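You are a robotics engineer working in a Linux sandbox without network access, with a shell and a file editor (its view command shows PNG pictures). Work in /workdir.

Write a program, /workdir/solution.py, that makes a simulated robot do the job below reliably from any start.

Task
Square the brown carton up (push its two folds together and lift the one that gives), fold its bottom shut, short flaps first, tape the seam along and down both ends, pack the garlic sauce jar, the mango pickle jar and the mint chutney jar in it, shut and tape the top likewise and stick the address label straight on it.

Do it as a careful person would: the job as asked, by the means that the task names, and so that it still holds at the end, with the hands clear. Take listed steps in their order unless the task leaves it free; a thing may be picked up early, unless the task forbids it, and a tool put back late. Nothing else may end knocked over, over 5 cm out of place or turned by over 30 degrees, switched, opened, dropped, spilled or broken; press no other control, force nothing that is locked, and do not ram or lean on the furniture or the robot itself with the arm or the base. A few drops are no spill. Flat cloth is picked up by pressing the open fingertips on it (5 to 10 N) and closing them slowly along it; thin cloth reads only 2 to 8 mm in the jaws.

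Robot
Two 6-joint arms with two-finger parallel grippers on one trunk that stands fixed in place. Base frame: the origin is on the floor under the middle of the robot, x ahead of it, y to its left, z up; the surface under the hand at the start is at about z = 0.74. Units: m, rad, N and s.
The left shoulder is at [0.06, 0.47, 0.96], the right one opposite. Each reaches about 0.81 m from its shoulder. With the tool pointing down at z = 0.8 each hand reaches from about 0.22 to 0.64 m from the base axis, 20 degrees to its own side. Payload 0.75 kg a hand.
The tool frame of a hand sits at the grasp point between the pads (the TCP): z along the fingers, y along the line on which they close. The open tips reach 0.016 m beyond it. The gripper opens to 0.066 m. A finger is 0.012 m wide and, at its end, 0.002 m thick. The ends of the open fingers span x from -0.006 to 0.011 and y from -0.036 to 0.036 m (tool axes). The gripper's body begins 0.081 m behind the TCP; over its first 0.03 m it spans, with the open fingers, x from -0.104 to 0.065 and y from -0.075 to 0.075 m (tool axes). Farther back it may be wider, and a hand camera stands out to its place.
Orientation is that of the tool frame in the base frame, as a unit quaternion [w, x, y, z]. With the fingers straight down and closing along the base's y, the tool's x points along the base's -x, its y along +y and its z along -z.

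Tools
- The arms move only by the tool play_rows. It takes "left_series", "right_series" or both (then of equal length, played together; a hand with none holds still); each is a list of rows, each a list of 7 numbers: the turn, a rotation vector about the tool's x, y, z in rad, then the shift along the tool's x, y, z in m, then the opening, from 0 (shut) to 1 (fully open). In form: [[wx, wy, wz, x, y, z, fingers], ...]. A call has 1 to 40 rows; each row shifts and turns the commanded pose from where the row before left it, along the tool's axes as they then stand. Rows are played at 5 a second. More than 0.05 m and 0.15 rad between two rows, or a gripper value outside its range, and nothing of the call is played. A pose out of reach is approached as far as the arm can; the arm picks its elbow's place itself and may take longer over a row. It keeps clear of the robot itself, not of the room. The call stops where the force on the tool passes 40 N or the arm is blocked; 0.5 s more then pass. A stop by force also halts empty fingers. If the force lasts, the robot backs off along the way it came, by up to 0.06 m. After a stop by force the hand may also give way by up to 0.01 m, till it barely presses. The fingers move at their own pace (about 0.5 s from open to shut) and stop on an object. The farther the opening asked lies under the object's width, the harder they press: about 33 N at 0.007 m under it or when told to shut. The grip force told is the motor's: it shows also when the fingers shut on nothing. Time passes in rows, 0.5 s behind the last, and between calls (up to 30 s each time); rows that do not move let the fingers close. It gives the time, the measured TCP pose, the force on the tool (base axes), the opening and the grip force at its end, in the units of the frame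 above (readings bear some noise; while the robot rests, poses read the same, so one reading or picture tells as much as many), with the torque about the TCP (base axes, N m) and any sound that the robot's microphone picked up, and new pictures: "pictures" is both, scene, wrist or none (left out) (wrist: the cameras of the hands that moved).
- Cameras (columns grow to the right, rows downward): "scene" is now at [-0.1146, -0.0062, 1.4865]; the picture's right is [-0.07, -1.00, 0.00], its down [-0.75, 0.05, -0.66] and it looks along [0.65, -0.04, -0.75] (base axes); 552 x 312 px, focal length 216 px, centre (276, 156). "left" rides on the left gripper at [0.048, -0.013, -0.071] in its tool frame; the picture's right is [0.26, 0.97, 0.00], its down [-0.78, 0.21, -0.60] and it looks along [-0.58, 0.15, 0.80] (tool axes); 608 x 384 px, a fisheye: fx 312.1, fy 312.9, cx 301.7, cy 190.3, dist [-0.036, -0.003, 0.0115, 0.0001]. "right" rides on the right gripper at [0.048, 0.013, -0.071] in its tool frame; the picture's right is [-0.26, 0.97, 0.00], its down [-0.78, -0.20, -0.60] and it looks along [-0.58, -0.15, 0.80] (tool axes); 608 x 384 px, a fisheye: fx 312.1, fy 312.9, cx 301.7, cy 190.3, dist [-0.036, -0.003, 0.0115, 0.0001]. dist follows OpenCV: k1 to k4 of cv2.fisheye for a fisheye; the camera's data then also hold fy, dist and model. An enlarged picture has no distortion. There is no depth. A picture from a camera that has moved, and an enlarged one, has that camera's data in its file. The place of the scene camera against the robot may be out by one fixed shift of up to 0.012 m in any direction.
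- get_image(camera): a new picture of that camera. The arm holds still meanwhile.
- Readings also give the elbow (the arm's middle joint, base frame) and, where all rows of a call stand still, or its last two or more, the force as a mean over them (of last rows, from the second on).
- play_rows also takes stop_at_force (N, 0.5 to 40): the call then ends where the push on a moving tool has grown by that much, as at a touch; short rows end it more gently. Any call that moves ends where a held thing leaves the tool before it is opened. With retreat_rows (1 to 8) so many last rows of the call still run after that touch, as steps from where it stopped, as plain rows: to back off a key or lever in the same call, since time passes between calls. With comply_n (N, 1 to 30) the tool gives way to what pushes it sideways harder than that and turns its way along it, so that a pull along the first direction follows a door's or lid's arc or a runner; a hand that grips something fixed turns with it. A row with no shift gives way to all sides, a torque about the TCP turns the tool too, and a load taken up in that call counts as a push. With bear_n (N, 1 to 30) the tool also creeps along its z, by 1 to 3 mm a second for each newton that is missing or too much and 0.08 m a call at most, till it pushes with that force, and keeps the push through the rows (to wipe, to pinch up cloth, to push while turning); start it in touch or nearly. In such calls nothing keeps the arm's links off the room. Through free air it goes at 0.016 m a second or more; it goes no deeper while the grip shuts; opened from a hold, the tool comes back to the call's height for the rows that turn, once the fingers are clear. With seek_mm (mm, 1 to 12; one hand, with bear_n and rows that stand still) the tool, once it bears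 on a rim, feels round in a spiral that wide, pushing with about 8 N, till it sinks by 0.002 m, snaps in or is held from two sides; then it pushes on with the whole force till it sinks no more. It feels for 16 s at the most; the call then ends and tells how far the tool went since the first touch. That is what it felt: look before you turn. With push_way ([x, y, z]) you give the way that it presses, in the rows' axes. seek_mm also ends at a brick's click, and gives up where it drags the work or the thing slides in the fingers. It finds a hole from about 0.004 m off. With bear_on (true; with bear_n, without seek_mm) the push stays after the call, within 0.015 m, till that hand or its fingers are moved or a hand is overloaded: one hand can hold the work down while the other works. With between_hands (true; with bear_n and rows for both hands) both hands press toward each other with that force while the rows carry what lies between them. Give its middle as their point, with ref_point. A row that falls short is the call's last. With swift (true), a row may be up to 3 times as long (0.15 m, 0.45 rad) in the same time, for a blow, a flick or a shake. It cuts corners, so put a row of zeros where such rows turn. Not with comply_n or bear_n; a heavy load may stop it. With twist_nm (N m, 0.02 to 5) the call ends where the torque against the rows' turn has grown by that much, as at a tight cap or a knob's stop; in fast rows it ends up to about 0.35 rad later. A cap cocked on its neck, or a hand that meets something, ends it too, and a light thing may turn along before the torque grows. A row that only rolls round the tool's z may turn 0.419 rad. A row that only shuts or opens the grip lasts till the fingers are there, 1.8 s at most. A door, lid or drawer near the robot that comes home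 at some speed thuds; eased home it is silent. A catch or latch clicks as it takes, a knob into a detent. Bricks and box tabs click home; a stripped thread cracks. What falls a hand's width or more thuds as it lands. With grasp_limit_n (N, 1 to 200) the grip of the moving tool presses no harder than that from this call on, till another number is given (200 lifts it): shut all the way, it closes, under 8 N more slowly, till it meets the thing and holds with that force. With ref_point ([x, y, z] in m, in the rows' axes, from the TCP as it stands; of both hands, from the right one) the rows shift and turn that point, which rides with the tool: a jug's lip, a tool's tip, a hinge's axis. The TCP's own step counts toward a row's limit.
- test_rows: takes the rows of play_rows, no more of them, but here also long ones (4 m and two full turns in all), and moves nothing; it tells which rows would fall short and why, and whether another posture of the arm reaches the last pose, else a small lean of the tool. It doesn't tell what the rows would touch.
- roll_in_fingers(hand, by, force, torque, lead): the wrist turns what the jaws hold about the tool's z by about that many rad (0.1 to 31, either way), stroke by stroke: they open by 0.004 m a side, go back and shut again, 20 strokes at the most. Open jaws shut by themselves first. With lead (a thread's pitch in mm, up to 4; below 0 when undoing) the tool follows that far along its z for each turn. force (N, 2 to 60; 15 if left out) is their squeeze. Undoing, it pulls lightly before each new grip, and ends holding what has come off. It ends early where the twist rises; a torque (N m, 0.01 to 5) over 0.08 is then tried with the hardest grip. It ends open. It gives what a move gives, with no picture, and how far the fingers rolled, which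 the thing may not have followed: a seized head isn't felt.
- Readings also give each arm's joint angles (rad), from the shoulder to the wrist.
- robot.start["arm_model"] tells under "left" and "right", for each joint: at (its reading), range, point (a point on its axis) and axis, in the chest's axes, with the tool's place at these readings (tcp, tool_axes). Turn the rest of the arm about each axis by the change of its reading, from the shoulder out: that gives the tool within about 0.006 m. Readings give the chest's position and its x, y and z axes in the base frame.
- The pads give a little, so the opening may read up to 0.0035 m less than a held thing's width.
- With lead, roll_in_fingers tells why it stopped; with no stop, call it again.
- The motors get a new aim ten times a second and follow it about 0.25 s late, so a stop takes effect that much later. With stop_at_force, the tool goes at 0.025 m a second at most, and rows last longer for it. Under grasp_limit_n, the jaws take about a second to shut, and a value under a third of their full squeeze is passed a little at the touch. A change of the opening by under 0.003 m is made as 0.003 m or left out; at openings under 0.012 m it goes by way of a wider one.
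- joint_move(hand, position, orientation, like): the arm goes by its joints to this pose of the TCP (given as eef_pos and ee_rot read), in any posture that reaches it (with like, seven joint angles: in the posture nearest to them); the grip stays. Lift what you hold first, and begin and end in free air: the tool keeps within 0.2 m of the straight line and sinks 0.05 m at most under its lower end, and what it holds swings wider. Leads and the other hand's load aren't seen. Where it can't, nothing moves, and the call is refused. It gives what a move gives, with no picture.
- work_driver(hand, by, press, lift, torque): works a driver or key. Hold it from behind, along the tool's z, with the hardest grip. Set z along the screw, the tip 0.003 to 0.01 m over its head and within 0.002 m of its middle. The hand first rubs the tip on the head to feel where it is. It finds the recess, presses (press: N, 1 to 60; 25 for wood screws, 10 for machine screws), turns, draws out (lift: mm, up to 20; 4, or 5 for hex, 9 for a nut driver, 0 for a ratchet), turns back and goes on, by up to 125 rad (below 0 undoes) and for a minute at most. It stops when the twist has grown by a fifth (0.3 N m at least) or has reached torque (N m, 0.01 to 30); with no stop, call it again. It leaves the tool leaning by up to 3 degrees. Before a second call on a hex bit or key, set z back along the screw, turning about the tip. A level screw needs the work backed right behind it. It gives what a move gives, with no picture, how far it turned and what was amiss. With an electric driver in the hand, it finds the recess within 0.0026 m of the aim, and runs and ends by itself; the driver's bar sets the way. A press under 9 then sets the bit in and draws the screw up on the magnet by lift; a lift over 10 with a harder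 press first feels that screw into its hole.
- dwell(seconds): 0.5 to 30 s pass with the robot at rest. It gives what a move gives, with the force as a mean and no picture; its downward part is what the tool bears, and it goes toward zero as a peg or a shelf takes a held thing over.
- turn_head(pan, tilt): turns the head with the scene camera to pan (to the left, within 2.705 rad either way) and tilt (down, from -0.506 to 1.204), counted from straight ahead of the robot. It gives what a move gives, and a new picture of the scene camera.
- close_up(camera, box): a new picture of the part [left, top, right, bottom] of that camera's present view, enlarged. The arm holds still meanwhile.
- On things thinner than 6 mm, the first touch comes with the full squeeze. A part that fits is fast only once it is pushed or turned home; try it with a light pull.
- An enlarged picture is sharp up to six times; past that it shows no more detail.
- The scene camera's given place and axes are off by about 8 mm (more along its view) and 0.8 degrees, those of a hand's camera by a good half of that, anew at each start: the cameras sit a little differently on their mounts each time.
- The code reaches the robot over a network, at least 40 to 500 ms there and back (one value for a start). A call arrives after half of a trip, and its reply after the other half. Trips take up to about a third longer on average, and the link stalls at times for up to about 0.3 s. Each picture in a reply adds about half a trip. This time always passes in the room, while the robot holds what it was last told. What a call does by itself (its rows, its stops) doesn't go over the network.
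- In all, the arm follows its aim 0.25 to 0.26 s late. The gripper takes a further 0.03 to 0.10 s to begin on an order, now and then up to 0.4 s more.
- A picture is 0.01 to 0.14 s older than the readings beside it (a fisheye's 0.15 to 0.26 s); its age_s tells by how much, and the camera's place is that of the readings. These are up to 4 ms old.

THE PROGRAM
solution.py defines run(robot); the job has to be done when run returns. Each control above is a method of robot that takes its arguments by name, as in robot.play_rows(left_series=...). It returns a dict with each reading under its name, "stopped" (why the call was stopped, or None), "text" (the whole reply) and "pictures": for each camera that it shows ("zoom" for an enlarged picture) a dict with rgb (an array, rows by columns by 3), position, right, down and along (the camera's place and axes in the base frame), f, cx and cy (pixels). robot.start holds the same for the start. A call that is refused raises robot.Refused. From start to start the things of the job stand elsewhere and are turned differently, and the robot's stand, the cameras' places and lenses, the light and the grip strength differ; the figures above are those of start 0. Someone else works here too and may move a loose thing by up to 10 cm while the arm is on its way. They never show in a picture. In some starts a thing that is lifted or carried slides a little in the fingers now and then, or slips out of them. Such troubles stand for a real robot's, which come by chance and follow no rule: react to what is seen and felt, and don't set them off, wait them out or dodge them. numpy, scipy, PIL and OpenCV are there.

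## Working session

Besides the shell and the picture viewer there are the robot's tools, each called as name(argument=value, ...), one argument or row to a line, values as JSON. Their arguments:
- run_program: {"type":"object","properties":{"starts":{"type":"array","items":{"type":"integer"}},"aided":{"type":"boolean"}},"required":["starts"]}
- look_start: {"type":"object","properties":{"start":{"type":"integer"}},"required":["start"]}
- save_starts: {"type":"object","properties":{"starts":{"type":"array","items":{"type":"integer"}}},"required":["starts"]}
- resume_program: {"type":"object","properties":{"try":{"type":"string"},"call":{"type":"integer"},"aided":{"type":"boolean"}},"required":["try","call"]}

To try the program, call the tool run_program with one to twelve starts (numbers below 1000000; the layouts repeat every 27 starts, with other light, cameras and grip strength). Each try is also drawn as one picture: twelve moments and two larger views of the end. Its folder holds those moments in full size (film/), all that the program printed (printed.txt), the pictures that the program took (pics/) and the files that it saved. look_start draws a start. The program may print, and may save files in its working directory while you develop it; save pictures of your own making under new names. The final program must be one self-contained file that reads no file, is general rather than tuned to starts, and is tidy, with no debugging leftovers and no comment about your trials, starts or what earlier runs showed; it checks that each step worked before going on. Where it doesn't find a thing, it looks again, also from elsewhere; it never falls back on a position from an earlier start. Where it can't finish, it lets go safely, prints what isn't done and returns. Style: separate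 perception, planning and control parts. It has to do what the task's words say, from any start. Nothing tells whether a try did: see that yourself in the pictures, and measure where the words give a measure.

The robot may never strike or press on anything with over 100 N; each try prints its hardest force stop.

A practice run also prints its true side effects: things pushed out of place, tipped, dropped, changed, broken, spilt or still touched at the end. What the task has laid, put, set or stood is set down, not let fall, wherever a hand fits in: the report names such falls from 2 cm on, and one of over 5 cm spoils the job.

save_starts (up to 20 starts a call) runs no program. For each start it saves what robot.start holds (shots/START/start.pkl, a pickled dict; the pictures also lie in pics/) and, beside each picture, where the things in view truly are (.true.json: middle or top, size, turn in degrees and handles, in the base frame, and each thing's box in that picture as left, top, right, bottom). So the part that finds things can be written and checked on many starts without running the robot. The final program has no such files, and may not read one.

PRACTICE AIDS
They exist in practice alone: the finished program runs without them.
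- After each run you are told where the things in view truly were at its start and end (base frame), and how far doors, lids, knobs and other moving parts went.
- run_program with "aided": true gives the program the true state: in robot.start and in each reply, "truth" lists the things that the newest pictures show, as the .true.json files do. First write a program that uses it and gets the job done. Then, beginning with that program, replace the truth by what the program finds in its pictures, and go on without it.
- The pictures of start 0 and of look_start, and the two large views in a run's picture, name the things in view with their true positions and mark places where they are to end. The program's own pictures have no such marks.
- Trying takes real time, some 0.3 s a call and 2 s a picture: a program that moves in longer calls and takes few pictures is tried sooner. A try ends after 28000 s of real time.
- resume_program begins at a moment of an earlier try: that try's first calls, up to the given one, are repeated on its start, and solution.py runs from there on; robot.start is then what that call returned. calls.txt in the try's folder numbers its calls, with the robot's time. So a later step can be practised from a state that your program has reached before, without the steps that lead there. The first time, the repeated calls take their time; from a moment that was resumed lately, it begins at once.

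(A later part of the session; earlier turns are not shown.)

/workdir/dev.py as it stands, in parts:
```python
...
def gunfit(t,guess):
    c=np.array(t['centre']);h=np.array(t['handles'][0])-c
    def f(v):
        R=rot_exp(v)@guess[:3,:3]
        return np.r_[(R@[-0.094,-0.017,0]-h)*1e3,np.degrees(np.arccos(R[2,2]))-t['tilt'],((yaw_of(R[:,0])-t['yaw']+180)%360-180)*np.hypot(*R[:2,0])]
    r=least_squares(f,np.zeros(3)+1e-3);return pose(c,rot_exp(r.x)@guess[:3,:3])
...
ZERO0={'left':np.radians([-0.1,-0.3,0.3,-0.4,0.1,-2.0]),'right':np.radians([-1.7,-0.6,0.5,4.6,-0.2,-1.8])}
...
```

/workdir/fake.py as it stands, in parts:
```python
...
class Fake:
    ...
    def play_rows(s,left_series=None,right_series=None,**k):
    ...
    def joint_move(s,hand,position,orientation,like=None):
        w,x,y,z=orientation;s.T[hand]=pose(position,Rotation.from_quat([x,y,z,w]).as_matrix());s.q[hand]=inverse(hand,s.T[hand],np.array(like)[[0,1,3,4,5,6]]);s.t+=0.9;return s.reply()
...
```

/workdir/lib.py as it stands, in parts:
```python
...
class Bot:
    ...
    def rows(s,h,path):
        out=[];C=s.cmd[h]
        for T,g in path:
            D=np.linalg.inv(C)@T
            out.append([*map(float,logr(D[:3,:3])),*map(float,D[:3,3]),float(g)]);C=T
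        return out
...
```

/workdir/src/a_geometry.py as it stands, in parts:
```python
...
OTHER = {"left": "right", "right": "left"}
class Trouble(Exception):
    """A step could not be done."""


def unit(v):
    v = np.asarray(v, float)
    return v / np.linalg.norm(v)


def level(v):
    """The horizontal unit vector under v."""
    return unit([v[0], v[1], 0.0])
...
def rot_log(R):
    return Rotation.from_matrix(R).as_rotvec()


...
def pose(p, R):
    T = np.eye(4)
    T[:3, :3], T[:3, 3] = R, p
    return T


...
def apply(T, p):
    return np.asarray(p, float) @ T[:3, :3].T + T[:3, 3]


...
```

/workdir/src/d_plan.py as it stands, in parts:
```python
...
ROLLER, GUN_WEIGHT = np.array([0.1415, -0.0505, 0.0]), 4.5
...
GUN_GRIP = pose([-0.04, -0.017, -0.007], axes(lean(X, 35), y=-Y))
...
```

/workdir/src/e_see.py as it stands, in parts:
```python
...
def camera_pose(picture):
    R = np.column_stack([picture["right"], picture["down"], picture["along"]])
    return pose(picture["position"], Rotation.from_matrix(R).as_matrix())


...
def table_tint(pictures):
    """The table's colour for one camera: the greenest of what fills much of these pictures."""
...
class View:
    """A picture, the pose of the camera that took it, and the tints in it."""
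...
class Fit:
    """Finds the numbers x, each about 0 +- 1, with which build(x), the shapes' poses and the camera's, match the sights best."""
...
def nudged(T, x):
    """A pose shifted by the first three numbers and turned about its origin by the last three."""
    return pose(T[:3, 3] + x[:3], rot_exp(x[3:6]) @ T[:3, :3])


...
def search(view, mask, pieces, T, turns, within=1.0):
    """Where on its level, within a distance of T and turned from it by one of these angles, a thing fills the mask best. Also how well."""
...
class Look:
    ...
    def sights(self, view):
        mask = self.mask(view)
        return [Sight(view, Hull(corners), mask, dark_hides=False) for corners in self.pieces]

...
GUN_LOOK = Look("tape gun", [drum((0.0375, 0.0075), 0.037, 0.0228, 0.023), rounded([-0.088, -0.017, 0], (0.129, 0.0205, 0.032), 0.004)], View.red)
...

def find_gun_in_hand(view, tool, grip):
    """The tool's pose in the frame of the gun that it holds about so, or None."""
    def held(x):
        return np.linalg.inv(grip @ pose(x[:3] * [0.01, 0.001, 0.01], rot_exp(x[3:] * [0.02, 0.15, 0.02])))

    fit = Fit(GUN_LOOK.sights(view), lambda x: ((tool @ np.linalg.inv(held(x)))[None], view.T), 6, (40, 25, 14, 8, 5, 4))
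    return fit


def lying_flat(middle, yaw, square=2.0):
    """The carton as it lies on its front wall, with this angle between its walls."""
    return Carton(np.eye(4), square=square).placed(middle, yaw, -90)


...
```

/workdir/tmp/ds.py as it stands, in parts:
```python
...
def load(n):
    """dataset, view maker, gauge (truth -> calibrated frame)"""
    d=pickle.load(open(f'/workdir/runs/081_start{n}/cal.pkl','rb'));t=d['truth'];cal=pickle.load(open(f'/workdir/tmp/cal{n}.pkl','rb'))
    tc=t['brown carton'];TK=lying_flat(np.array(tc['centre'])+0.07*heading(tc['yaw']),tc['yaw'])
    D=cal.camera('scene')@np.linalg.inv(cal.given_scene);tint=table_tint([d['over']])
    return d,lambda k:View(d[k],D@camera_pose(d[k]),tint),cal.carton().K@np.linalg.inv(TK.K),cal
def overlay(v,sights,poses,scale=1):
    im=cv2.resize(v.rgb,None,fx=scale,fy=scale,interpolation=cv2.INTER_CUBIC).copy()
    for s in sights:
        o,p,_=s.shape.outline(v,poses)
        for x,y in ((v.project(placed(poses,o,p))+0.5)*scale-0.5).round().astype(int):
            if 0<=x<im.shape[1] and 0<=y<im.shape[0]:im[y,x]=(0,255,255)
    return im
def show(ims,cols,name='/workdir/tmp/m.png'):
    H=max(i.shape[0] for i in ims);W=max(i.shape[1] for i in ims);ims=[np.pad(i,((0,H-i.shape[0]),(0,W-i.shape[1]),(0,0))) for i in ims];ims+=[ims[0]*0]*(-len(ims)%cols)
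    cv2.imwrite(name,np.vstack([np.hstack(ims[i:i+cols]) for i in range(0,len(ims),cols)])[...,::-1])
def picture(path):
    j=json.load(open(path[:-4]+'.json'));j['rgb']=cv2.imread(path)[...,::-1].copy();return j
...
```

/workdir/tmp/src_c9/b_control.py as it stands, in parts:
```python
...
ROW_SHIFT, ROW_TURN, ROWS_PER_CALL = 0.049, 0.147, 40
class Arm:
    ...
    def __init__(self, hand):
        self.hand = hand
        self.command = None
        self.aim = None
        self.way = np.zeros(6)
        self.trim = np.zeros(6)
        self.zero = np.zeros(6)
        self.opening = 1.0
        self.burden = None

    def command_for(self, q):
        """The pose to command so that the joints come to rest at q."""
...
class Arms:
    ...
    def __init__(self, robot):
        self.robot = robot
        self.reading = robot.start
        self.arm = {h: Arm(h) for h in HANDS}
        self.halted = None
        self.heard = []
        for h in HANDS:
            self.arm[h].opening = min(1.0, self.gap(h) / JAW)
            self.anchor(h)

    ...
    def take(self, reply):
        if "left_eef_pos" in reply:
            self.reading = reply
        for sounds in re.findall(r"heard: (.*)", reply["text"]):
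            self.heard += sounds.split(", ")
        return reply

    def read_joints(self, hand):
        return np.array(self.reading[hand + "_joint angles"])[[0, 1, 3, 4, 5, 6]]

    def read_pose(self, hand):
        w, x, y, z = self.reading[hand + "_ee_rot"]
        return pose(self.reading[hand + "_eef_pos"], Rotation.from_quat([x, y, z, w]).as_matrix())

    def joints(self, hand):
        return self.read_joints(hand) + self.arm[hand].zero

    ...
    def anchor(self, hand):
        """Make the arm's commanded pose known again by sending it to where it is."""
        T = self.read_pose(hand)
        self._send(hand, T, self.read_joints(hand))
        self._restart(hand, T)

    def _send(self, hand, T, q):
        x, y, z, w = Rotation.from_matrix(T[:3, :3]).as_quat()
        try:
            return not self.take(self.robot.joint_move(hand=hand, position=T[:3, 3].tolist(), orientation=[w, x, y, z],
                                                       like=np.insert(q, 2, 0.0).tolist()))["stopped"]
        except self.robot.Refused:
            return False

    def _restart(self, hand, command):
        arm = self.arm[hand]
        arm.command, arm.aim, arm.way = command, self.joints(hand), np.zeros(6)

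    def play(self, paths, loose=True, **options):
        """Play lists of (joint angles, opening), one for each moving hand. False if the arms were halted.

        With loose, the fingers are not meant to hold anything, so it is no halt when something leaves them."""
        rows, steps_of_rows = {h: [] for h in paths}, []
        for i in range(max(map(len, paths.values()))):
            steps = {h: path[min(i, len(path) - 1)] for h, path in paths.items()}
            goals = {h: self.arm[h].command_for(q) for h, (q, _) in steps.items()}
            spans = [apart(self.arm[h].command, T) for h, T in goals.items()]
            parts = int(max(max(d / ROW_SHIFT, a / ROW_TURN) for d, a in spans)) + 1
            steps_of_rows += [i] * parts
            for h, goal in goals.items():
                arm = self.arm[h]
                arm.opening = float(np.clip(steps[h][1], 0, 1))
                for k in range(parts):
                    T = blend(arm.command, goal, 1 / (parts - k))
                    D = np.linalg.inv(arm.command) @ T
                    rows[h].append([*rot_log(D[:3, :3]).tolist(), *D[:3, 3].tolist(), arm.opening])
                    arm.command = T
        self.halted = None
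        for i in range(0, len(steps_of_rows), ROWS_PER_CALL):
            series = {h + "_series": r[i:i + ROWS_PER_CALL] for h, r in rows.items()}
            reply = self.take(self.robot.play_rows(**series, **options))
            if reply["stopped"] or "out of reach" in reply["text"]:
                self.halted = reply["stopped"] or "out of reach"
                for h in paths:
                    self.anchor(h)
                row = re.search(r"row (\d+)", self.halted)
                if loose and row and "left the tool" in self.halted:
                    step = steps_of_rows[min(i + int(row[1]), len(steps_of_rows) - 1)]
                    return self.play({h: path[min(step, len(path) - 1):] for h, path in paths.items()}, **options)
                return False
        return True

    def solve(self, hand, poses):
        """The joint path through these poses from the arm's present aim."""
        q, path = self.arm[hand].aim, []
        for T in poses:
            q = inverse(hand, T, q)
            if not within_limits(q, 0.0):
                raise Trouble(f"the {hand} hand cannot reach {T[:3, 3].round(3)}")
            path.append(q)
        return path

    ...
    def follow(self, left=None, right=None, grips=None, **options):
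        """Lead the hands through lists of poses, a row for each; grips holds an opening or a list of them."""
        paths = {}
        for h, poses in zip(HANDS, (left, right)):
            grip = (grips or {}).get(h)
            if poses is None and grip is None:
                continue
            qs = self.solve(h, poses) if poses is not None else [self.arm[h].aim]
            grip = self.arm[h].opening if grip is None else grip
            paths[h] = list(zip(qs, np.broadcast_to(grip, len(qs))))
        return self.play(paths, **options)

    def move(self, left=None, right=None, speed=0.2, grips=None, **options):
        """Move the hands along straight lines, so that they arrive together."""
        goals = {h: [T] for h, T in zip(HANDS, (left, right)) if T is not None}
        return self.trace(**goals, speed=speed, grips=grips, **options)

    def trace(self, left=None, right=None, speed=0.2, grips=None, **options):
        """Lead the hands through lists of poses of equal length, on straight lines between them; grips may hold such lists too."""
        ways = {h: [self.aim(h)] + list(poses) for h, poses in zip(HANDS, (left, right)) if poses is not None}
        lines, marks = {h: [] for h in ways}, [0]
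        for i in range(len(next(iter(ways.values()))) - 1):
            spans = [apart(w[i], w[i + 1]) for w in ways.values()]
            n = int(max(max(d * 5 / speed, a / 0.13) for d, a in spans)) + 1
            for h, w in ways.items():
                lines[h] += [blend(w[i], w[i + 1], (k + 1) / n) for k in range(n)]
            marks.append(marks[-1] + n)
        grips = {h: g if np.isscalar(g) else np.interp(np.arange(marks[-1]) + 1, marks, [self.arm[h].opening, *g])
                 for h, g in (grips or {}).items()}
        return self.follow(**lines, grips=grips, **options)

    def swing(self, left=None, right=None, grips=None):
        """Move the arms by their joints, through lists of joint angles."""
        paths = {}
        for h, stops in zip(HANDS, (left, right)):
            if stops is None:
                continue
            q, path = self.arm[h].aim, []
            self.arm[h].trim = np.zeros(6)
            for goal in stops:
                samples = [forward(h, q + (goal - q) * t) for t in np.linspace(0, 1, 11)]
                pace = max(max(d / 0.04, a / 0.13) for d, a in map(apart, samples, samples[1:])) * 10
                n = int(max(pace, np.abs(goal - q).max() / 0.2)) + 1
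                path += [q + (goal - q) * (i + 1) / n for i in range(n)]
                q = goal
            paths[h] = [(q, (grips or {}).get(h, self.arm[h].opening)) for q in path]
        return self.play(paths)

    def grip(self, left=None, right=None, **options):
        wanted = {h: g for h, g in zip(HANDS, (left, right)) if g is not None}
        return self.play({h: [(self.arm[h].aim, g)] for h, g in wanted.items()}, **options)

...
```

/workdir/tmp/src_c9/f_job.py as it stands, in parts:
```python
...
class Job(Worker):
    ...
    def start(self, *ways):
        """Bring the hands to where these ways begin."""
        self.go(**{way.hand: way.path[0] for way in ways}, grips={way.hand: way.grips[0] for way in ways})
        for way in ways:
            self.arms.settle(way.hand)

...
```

```bash
cd /workdir && cp -r src tmp/src_c10 && python3 - <<'E'
import re
def sub(f,a,b,n=1):
    s=open(f).read();assert s.count(a)>=1,(f,a);open(f,'w').write(s.replace(a,b) if n==0 else s.replace(a,b,n))
f='src/a_geometry.py'
sub(f,'''    """A step could not be done."""
''','''    """A step could not be done."""


class Halted(Trouble):
    """The arms were stopped on their way."""


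class Slipped(Halted):
    """A hand has lost what it held."""
''')
f='src/b_control.py'
sub(f,'''        self.burden = None

''','''        self.holds = False
        self.burden = None

''')
sub(f,'''        self.halted = None
        self.heard = []''','''        self.heard = []''')
sub(f,'''            return not self.take(self.robot.joint_move(hand=hand, position=T[:3, 3].tolist(), orientation=[w, x, y, z],
                                                       like=np.insert(q, 2, 0.0).tolist()))["stopped"]
        except self.robot.Refused:
            return False

    def _restart(self, hand, command):
        arm = self.arm[hand]
        arm.command, arm.aim, arm.way = command, self.joints(hand), np.zeros(6)
''','''            self.take(self.robot.joint_move(hand=hand, position=T[:3, 3].tolist(), orientation=[w, x, y, z], like=np.insert(q, 2, 0.0).tolist()))
        except self.robot.Refused:
            pass
        arm.command, arm.aim, arm.way = T, self.joints(hand), np.zeros(6)
''')
sub(f,'''        T = self.read_pose(hand)
        self._send(hand, T, self.read_joints(hand))
        self._restart(hand, T)

    def _send(self, hand, T, q):
''','''        arm, T, q = self.arm[hand], self.read_pose(hand), self.read_joints(hand)
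''')
sub(f,'''    def play(self, paths, loose=True, **options):
        """Play lists of (joint angles, opening), one for each moving hand. False if the arms were halted.

        With loose, the fingers are not meant to hold anything, so it is no halt when something leaves them."""
''','''    def play(self, paths, **options):
        """Play lists of (joint angles, opening), one for each moving hand."""
''')
s=open(f).read()
a=s.index('        self.halted = None\n        for i in range(0, len(steps_of_rows)');b=s.index('    def solve(')
s=s[:a]+'''        for i in range(0, len(steps_of_rows), ROWS_PER_CALL):
            series = {h + "_series": r[i:i + ROWS_PER_CALL] for h, r in rows.items()}
            reply = self.take(self.robot.play_rows(**series, **options))
            if reply["stopped"] or "out of reach" in reply["text"]:
                row = self._judge_stop(reply["stopped"] or "a pose was out of reach", paths)
                step = steps_of_rows[min(i + row, len(steps_of_rows) - 1)]
                return self.play({h: path[min(step, len(path) - 1):] for h, path in paths.items()}, **options)

    def _judge_stop(self, reason, hands):
        """The row to go on from, if it is only that something has left fingers which were not meant to hold it."""
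        for h in hands:
            self.anchor(h)
        row = re.search(r"row (\\d+)", reason)
        if not row or "left the tool" not in reason:
            raise Halted(reason.split(";")[0])
        for h in hands:
            if self.arm[h].holds and OTHER[h] + " hand" not in reason:
                self.arm[h].holds, self.arm[h].burden = False, None
                raise Slipped(f"the {h} hand has lost what it held")
        return int(row[1])

'''+s[b:]
s=s.replace('        return self.play(paths, **options)','        self.play(paths, **options)').replace('        return self.trace(**goals','        self.trace(**goals').replace('        return self.follow(**lines','        self.follow(**lines').replace('        return self.play(paths)','        self.play(paths)').replace('        return self.play({h: [(self.arm[h].aim, g)]','        self.play({h: [(self.arm[h].aim, g)]')
open(f,'w').write(s)
E
grep -h "left the tool" runs/*/printed.txt runs/*/calls.txt | cut -c1-250 | sort | uniq -c | head; ls runs/075_start0 runs/075_start0/pics | head -60; cat runs/075_start0/solution.py; head -c 900 runs/077_start0/calls.txt
```

```text
      1 HALTED stopped in row 1 (right hand): the held thing left the tool; the commanded pose is now the measured one
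      1 HALTED stopped in row 3 (right hand): the held thing left the tool; the commanded pose is now the measured one
runs/075_start0:
calls.txt
film
film.png
g1.pkl
g10.pkl
g13.pkl
g17.pkl
g18.pkl
g2.pkl
g21.pkl
g22.pkl
g3.pkl
pics
printed.txt
sealed.pkl
solution.py

runs/075_start0/pics:
444_zoom.json
444_zoom.png
454_zoom.json
454_zoom.png
463_zoom.json
463_zoom.png
465_right.json
465_right.png
467_right.json
467_right.png
469_right.json
469_right.png
473_right.json
473_right.png
482_right.json
482_right.png
486_right.json
486_right.png
488_right.json
488_right.png
490_right.json
490_right.png
492_right.json
492_right.png
495_zoom.json
495_zoom.png
504_zoom.json
504_zoom.png
506_left.json
506_left.png
507_zoom.json
507_zoom.png
509_right.json
509_right.png
510_zoom.json
510_zoom.png
513_left.json
513_left.png
514_zoom.json
514_zoom.png
516_left.json
import sys
sys.path.insert(0,'/workdir')
from dev import *
def run(robot):
    b=Dev(robot,'/workdir/runs/073_start0/shifted.pkl');tab=TrueTable(b,b.mem['carton']);j=Job(b,tab);tab.jars={}
    tab.gun=pose([0.486,-0.479,0.767],rot(Z,13))
    note=b.gun_note
    def gn(i,lid,H):
        note(i,lid,H);b.pic('right')
        if not tab.fake:pickle.dump((b.pose('right'),b.truth['red tape gun'],b.gap('right')),open('g%d.pkl'%i,'wb'))
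    b.gun_note=gn
    j.tape()
    tails(b,j,tab)
    b.save('sealed',carton=tab.carton)
    t=b.truth['address label'];print(t);P=np.array(t['centre']);d=heading(t['yaw']+90)
    T=campose('left',P-0.16*d+[0,0.08,0.06],P);j.go(left=postures('left',T)[0]);wzoom(b,'left',P,0.08)
    T=campose('left',P-0.05*d+[0,0.0,0.2],P);j.go(left=postures('left',T)[0]);wzoom(b,'left',P,0.09)
1 0.9 s joint_move
2 1.8 s joint_move
3 4.6 s play_rows
4 6.3 s play_rows
5 7.8 s play_rows
6 8.8 s play_rows
7 9.9 s play_rows
8 11.2 s play_rows
9 12.4 s play_rows
10 13.7 s play_rows
11 14.6 s play_rows
12 16.4 s play_rows
13 17.3 s play_rows
14 17.5 s get_image
15 17.7 s get_image
16 18.9 s play_rows
17 20.1 s play_rows
18 21.2 s play_rows
19 22.3 s play_rows
20 22.4 s close_up
21 22.6 s get_image
22 22.9 s get_image
23 24.6 s play_rows
24 26.3 s play_rows
25 28.1 s play_rows
26 29.8 s play_rows
27 31.5 s play_rows
28 33.2 s play_rows
29 48.9 s dwell
30 50.8 s play_rows
31 52.4 s play_rows
32 54.1 s play_rows
33 55.8 s play_rows
34 57.5 s play_rows
35 59.5 s play_rows
36 61.1 s play_rows
37 62.8 s play_rows
38 64.4 s play_rows
39 64.6 s close_up
40 66.6 s play_rows
41 68.0 s play_rows
42 68.2 s close_up
43 73.9 s dwell
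44 74.0 s get_image
45 75.3 s dwell
46 78.8 s play_rows
47 86.3 s
```

```bash
cd /workdir && python3 - <<'E'
f='src/e_see.py';s=open(f).read()
a=s.index('def find_gun_in_hand');b=s.index('def lying_flat')
s=s[:a]+'''def find_gun_in_hand(view, tool, grip):
    """The tool's pose in the frame of the gun that it holds about so, or None."""
    def held(x):
        return nudged(grip, x * [0.008, 0.002, 0.005, 0.015, 0.08, 0.05])

    fit = Fit(GUN_LOOK.sights(view), lambda x: ((tool @ np.linalg.inv(held(x)))[None], view.T), 6, (40, 25, 14, 8, 5, 4))
    return held(fit.x) if fit.matched > 40 else None


'''+s[b:]
open(f,'w').write(s)
E
cd tmp && cat > g4.py <<'E'
from ds import *
sys.path.insert(0,'/workdir')
from dev import gunfit,ZERO0
st=pickle.load(open('/workdir/shots/0/start.pkl','rb'))
w,x,y,z=st['right_ee_rot'];M=np.linalg.inv(pose(st['right_eef_pos'],Rotation.from_quat([x,y,z,w]).as_matrix()))@camera_pose(st['pictures']['right'])
ims=[];P=[picture(f'/workdir/runs/075_start0/pics/{n}_right.png') for n in (465,467,469,473,482,486,488,490,492)];tint=table_tint(P+[st['pictures']['right']])
for g,p in zip((1,2,3,10,13,17,18,21,22),P):
    T,t,gap=pickle.load(open(f'/workdir/runs/075_start0/g{g}.pkl','rb'));v=View(p,T@M,tint)
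    G=gunfit(t,T@np.linalg.inv(GUN_GRIP));H=find_gun_in_hand(v,T,GUN_GRIP)
    if H is None:print(g,None);continue
    Gs=T@np.linalg.inv(H);S=GUN_LOOK.sights(v)
    f=Fit(S,lambda x:(Gs[None],v.T),1,(4,))
    print(g,gap,'roller err in gun axes',((apply(Gs,ROLLER)-apply(G,ROLLER))@G[:3,:3]*1e3).round(1),'nominal err',((apply(T@np.linalg.inv(GUN_GRIP),ROLLER)-apply(G,ROLLER))@G[:3,:3]*1e3).round(1),np.degrees(rot_log(G[:3,:3].T@Gs[:3,:3])).round(1),f.matched,[(s.sought,len(s.found[0])) for s in S])
    ims.append(cv2.resize(overlay(v,S,Gs[None]),None,fx=0.75,fy=0.75,interpolation=cv2.INTER_AREA))
show(ims[:9:3]+ims[-3:],3)
E
python3 g4.py
```

```text
1 0.0219 roller err in gun axes [-2.8  5.1 -3.9] nominal err [-7.2 -0.9 -2. ] [-0.7 -1.2  1.9] 74 [(31, 20), (79, 75)]
2 0.0219 roller err in gun axes [-2.3  2.9 -2.2] nominal err [-6.9 -4.6 -2.7] [-0.3 -1.8  1.3] 65 [(31, 22), (79, 70)]
3 0.0227 roller err in gun axes [-5.9  2.3  7.7] nominal err [-12.7 -15.9 -10.7] [ 0.6 -5.5 -0.7] 66 [(37, 37), (83, 50)]
10 0.0227 roller err in gun axes [-2.4  4.7 15. ] nominal err [-11.2 -13.7  -5.4] [-1.7 -8.8 -0.5] 61 [(35, 34), (90, 69)]
13 0.0219 roller err in gun axes [-7.5  0.5  6.4] nominal err [-9.9 -0.5 -2.8] [-0.2 -4.8 -1. ] 68 [(28, 28), (79, 58)]
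17 0.0221 roller err in gun axes [-7.2  1.5  6.7] nominal err [-8.9  8.  -4.4] [-0.4 -5.1 -0.6] 68 [(24, 24), (79, 56)]
18 0.0221 roller err in gun axes [-7.3  0.8  7.9] nominal err [-8.4  9.6 -3.8] [-0.6 -5.1 -0.6] 67 [(24, 24), (78, 57)]
21 0.0221 roller err in gun axes [-7.8  2.   8.3] nominal err [-9.5 10.5 -5.7] [-0.8 -5.3 -0.6] 70 [(24, 24), (80, 55)]
22 0.0221 roller err in gun axes [-4.3  3.5 15.7] nominal err [-7.6 10.6 -4.7] [-2.2 -8.4 -0.5] 61 [(24, 24), (86, 57)]
```

View /workdir/tmp/m.png

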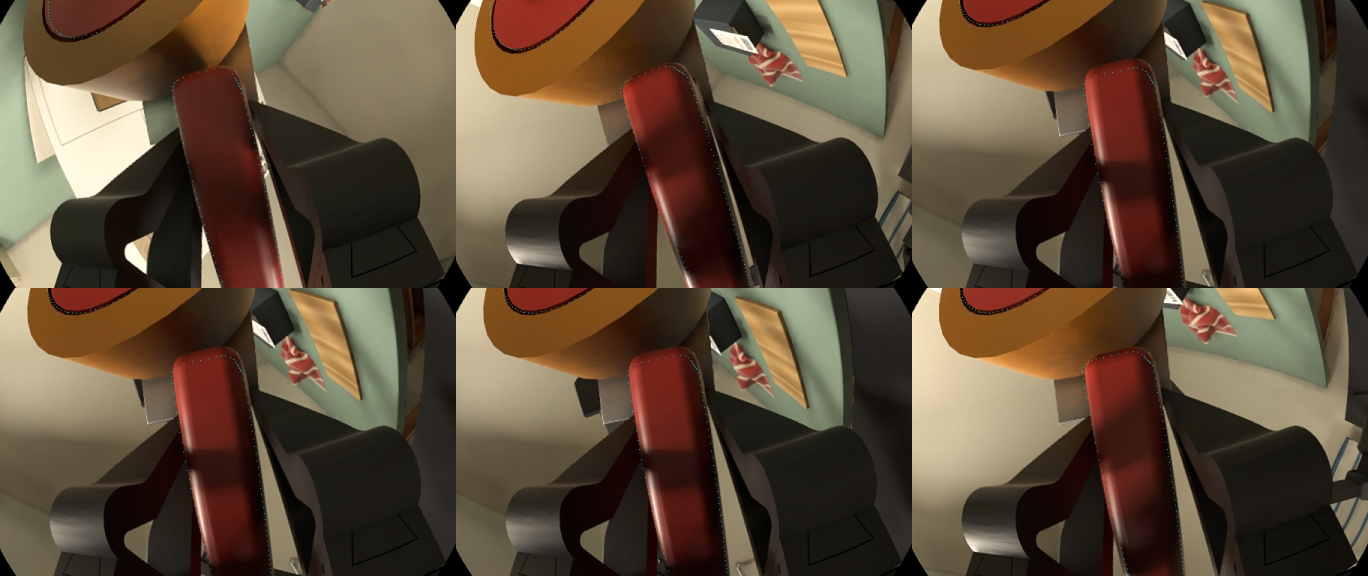

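```bash
cd /workdir/tmp && cat > g5.py <<'E'
from ds import *
sys.path.insert(0,'/workdir')
from dev import gunfit,ZERO0
st=pickle.load(open('/workdir/shots/0/start.pkl','rb'))
w,x,y,z=st['right_ee_rot'];M=np.linalg.inv(pose(st['right_eef_pos'],Rotation.from_quat([x,y,z,w]).as_matrix()))@camera_pose(st['pictures']['right'])
P=[picture(f'/workdir/runs/075_start0/pics/{n}_right.png') for n in (465,467,469,473,482,486,488,490,492)];tint=table_tint(P+[st['pictures']['right']])
D=[pickle.load(open(f'/workdir/runs/075_start0/g{g}.pkl','rb')) for g in (1,2,3,10,13,17,18,21,22)]
for spread in ([0.008,0.002,0.005,0.015,0.08,0.05],[0.005,0.001,0.002,0.005,0.02,0.05],[0.004,0.001,0.001,0.003,0.008,0.04]):
  T,t,gap=D[0];G=gunfit(t,T@np.linalg.inv(GUN_GRIP));H0=np.linalg.inv(G)@T
  v=View(P[0],M,tint);S=GUN_LOOK.sights(v)
  f=Fit(S,lambda x:(np.linalg.inv(H0)[None],nudged(M,x*[0.004,0.004,0.004,0.02,0.02,0.02])),6,(40,25,14,8,5,4));M2=v.T
  print('ref',f.x.round(1),f.matched)
  for (T,t,gap),p in zip(D,P):
    v=View(p,M2,tint);G=gunfit(t,T@np.linalg.inv(GUN_GRIP));S=GUN_LOOK.sights(v)
    f=Fit(S,lambda x:(np.linalg.inv(nudged(H0,x*spread))[None],v.T),6,(40,25,14,8,5,4));Gs=T@f.poses[0]
    print('  ',gap,'err',((apply(Gs,ROLLER)-apply(G,ROLLER))@G[:3,:3]*1e3).round(1),'unfitted',((apply(T@np.linalg.inv(H0),ROLLER)-apply(G,ROLLER))@G[:3,:3]*1e3).round(1),np.degrees(rot_log(G[:3,:3].T@Gs[:3,:3])).round(1),f.matched,f.x.round(1))
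E
python3 g5.py
```

```text
ref [ 2.2 -0.2 -0.5 -0.9 -1.1  1.5] 63
   0.0219 err [ 0.6 -0.   0.3] unfitted [-0.  0. -0.] [-0.4 -0.3 -0.1] 71 [-0.1 -0.   0.2  0.5  0.1  0. ]
   0.0219 err [ 1.5 -2.5 -0.2] unfitted [ 0.3 -3.9 -0.7] [-0.2 -0.3 -0.8] 75 [-0.1  0.   0.2  0.8  0.1 -0.1]
   0.0227 err [-2.2 -3.8  8.8] unfitted [ -5.4 -15.9  -8.9] [ 1.3 -3.8 -2.6] 67 [-0.2 -0.4  0.4  3.3  1.2 -1.3]
   0.0227 err [ 2.  -0.5 15.6] unfitted [ -3.9 -13.5  -3.4] [-1.3 -6.8 -2.2] 60 [-0.7 -0.6  1.2  3.7  1.5 -1.2]
   0.0219 err [-3.9 -4.8  8.8] unfitted [-2.7  0.3 -0.7] [ 0.1 -3.5 -3. ] 71 [-0.1 -0.1 -0.2  0.8  0.5  0.6]
   0.0221 err [-3.7 -3.5  8.4] unfitted [-1.7  9.1 -2.3] [-0.1 -3.4 -2.6] 73 [-0.2 -0.3 -0.2  0.6  0.6  1.4]
   0.0221 err [-4.  -4.4 10.2] unfitted [-1.2 10.8 -1.7] [-0.4 -3.6 -2.7] 69 [-0.1 -0.3 -0.2  0.4  0.7  1.7]
   0.0221 err [-4.1 -3.1 10.7] unfitted [-2.3 11.7 -3.7] [-0.7 -3.9 -2.6] 67 [-0.3 -0.4  0.   1.   0.9  1.7]
   0.0221 err [-0.1 -0.8 15.9] unfitted [-0.5 11.8 -2.7] [-1.8 -6.3 -2.1] 57 [-0.6 -0.5  0.6  2.3  1.3  1.5]
ref [ 2.2 -0.2 -0.5 -0.9 -1.1  1.5] 63
   0.0219 err [ 0.6 -0.  -1.4] unfitted [-0.  0. -0.] [-0.2  0.2 -0. ] 69 [-0.1 -0.1  0.4  0.6 -0.2  0. ]
   0.0219 err [ 1.3 -2.3 -1.3] unfitted [ 0.3 -3.9 -0.7] [ 0.2  0.1 -0.7] 71 [-0.1  0.   0.3  0.8 -0.  -0.2]
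   0.0227 err [-2.7 -1.6 -1.6] unfitted [ -5.4 -15.9  -8.9] [ 4.  -0.5 -1.7] 56 [ 0.1 -0.5  0.   0.9  1.6 -1.5]
   0.0227 err [ 2.2  6.9 -5.7] unfitted [ -3.9 -13.5  -3.4] [2.3 0.9 0.7] 71 [-0.3  0.3 -0.1 -0.2 -0.9 -2.2]
   0.0219 err [-4.1 -4.2  5. ] unfitted [-2.7  0.3 -0.7] [ 0.9 -2.2 -2.7] 68 [ 0.  -0.2 -1.  -0.4  1.   0.5]
   0.0221 err [-3.4 -2.8  6.3] unfitted [-1.7  9.1 -2.3] [ 0.3 -2.8 -2.3] 70 [-0.2 -0.7 -0.5  0.3  2.   1.3]
   0.0221 err [-3.6 -3.7  8.6] unfitted [-1.2 10.8 -1.7] [-0.  -3.2 -2.5] 66 [-0.2 -0.7 -0.5  0.   2.5  1.6]
   0.0221 err [-5.  -3.2  6.3] unfitted [-2.3 11.7 -3.7] [ 0.2 -2.3 -2.6] 67 [-0.1 -0.6 -0.7 -0.1  2.3  1.6]
   0.0221 err [0.5 2.4 3. ] unfitted [-0.5 11.8 -2.7] [ 0.2 -1.9 -0.8] 57 [-0.6 -0.5 -0.  -0.4  1.5  1. ]
ref [ 2.2 -0.2 -0.5 -0.9 -1.1  1.5] 63
   0.0219 err [ 0.4  0.1 -0.8] unfitted [-0.  0. -0.] [-0.1  0.1  0. ] 69 [-0.1 -0.1  0.6  0.4 -0.2 -0. ]
   0.0219 err [ 1.2 -2.1 -1.4] unfitted [ 0.3 -3.9 -0.7] [ 0.4  0.1 -0.6] 70 [-0.1  0.   0.5  0.6 -0.2 -0.2]
   0.0227 err [-2.3  1.  -5.8] unfitted [ -5.4 -15.9  -8.9] [ 4.4  1.1 -0.9] 55 [ 0.2 -0.3 -1.1 -0.   0.5 -2.3]
   0.0227 err [ 2.3  6.7 -4.9] unfitted [ -3.9 -13.5  -3.4] [2.2 0.6 0.7] 70 [-0.5  0.3 -0.   0.2 -1.5 -2.7]
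   0.0219 err [-4.  -3.8  4.1] unfitted [-2.7  0.3 -0.7] [ 0.9 -1.9 -2.6] 66 [ 0.  -0.2 -2.1 -0.7  1.9  0.6]
   0.0221 err [-2.4 -1.   3.2] unfitted [-1.7  9.1 -2.3] [ 0.5 -1.9 -1.8] 63 [-0.4 -0.7 -0.8 -0.8  3.2  1.4]
   0.0221 err [-3.2 -3.   4.5] unfitted [-1.2 10.8 -1.7] [ 0.2 -1.8 -2.2] 67 [-0.2 -0.7 -1.5 -1.3  3.2  1.9]
   0.0221 err [-4.5 -2.2  2.6] unfitted [-2.3 11.7 -3.7] [ 0.3 -1.1 -2.3] 70 [-0.2 -0.7 -1.7 -1.3  3.1  1.9]
   0.0221 err [0.5 3.  0.7] unfitted [-0.5 11.8 -2.7] [ 0.3 -1.  -0.6] 56 [-0.6 -0.3 -0.7 -1.3  1.9  1.2]
```

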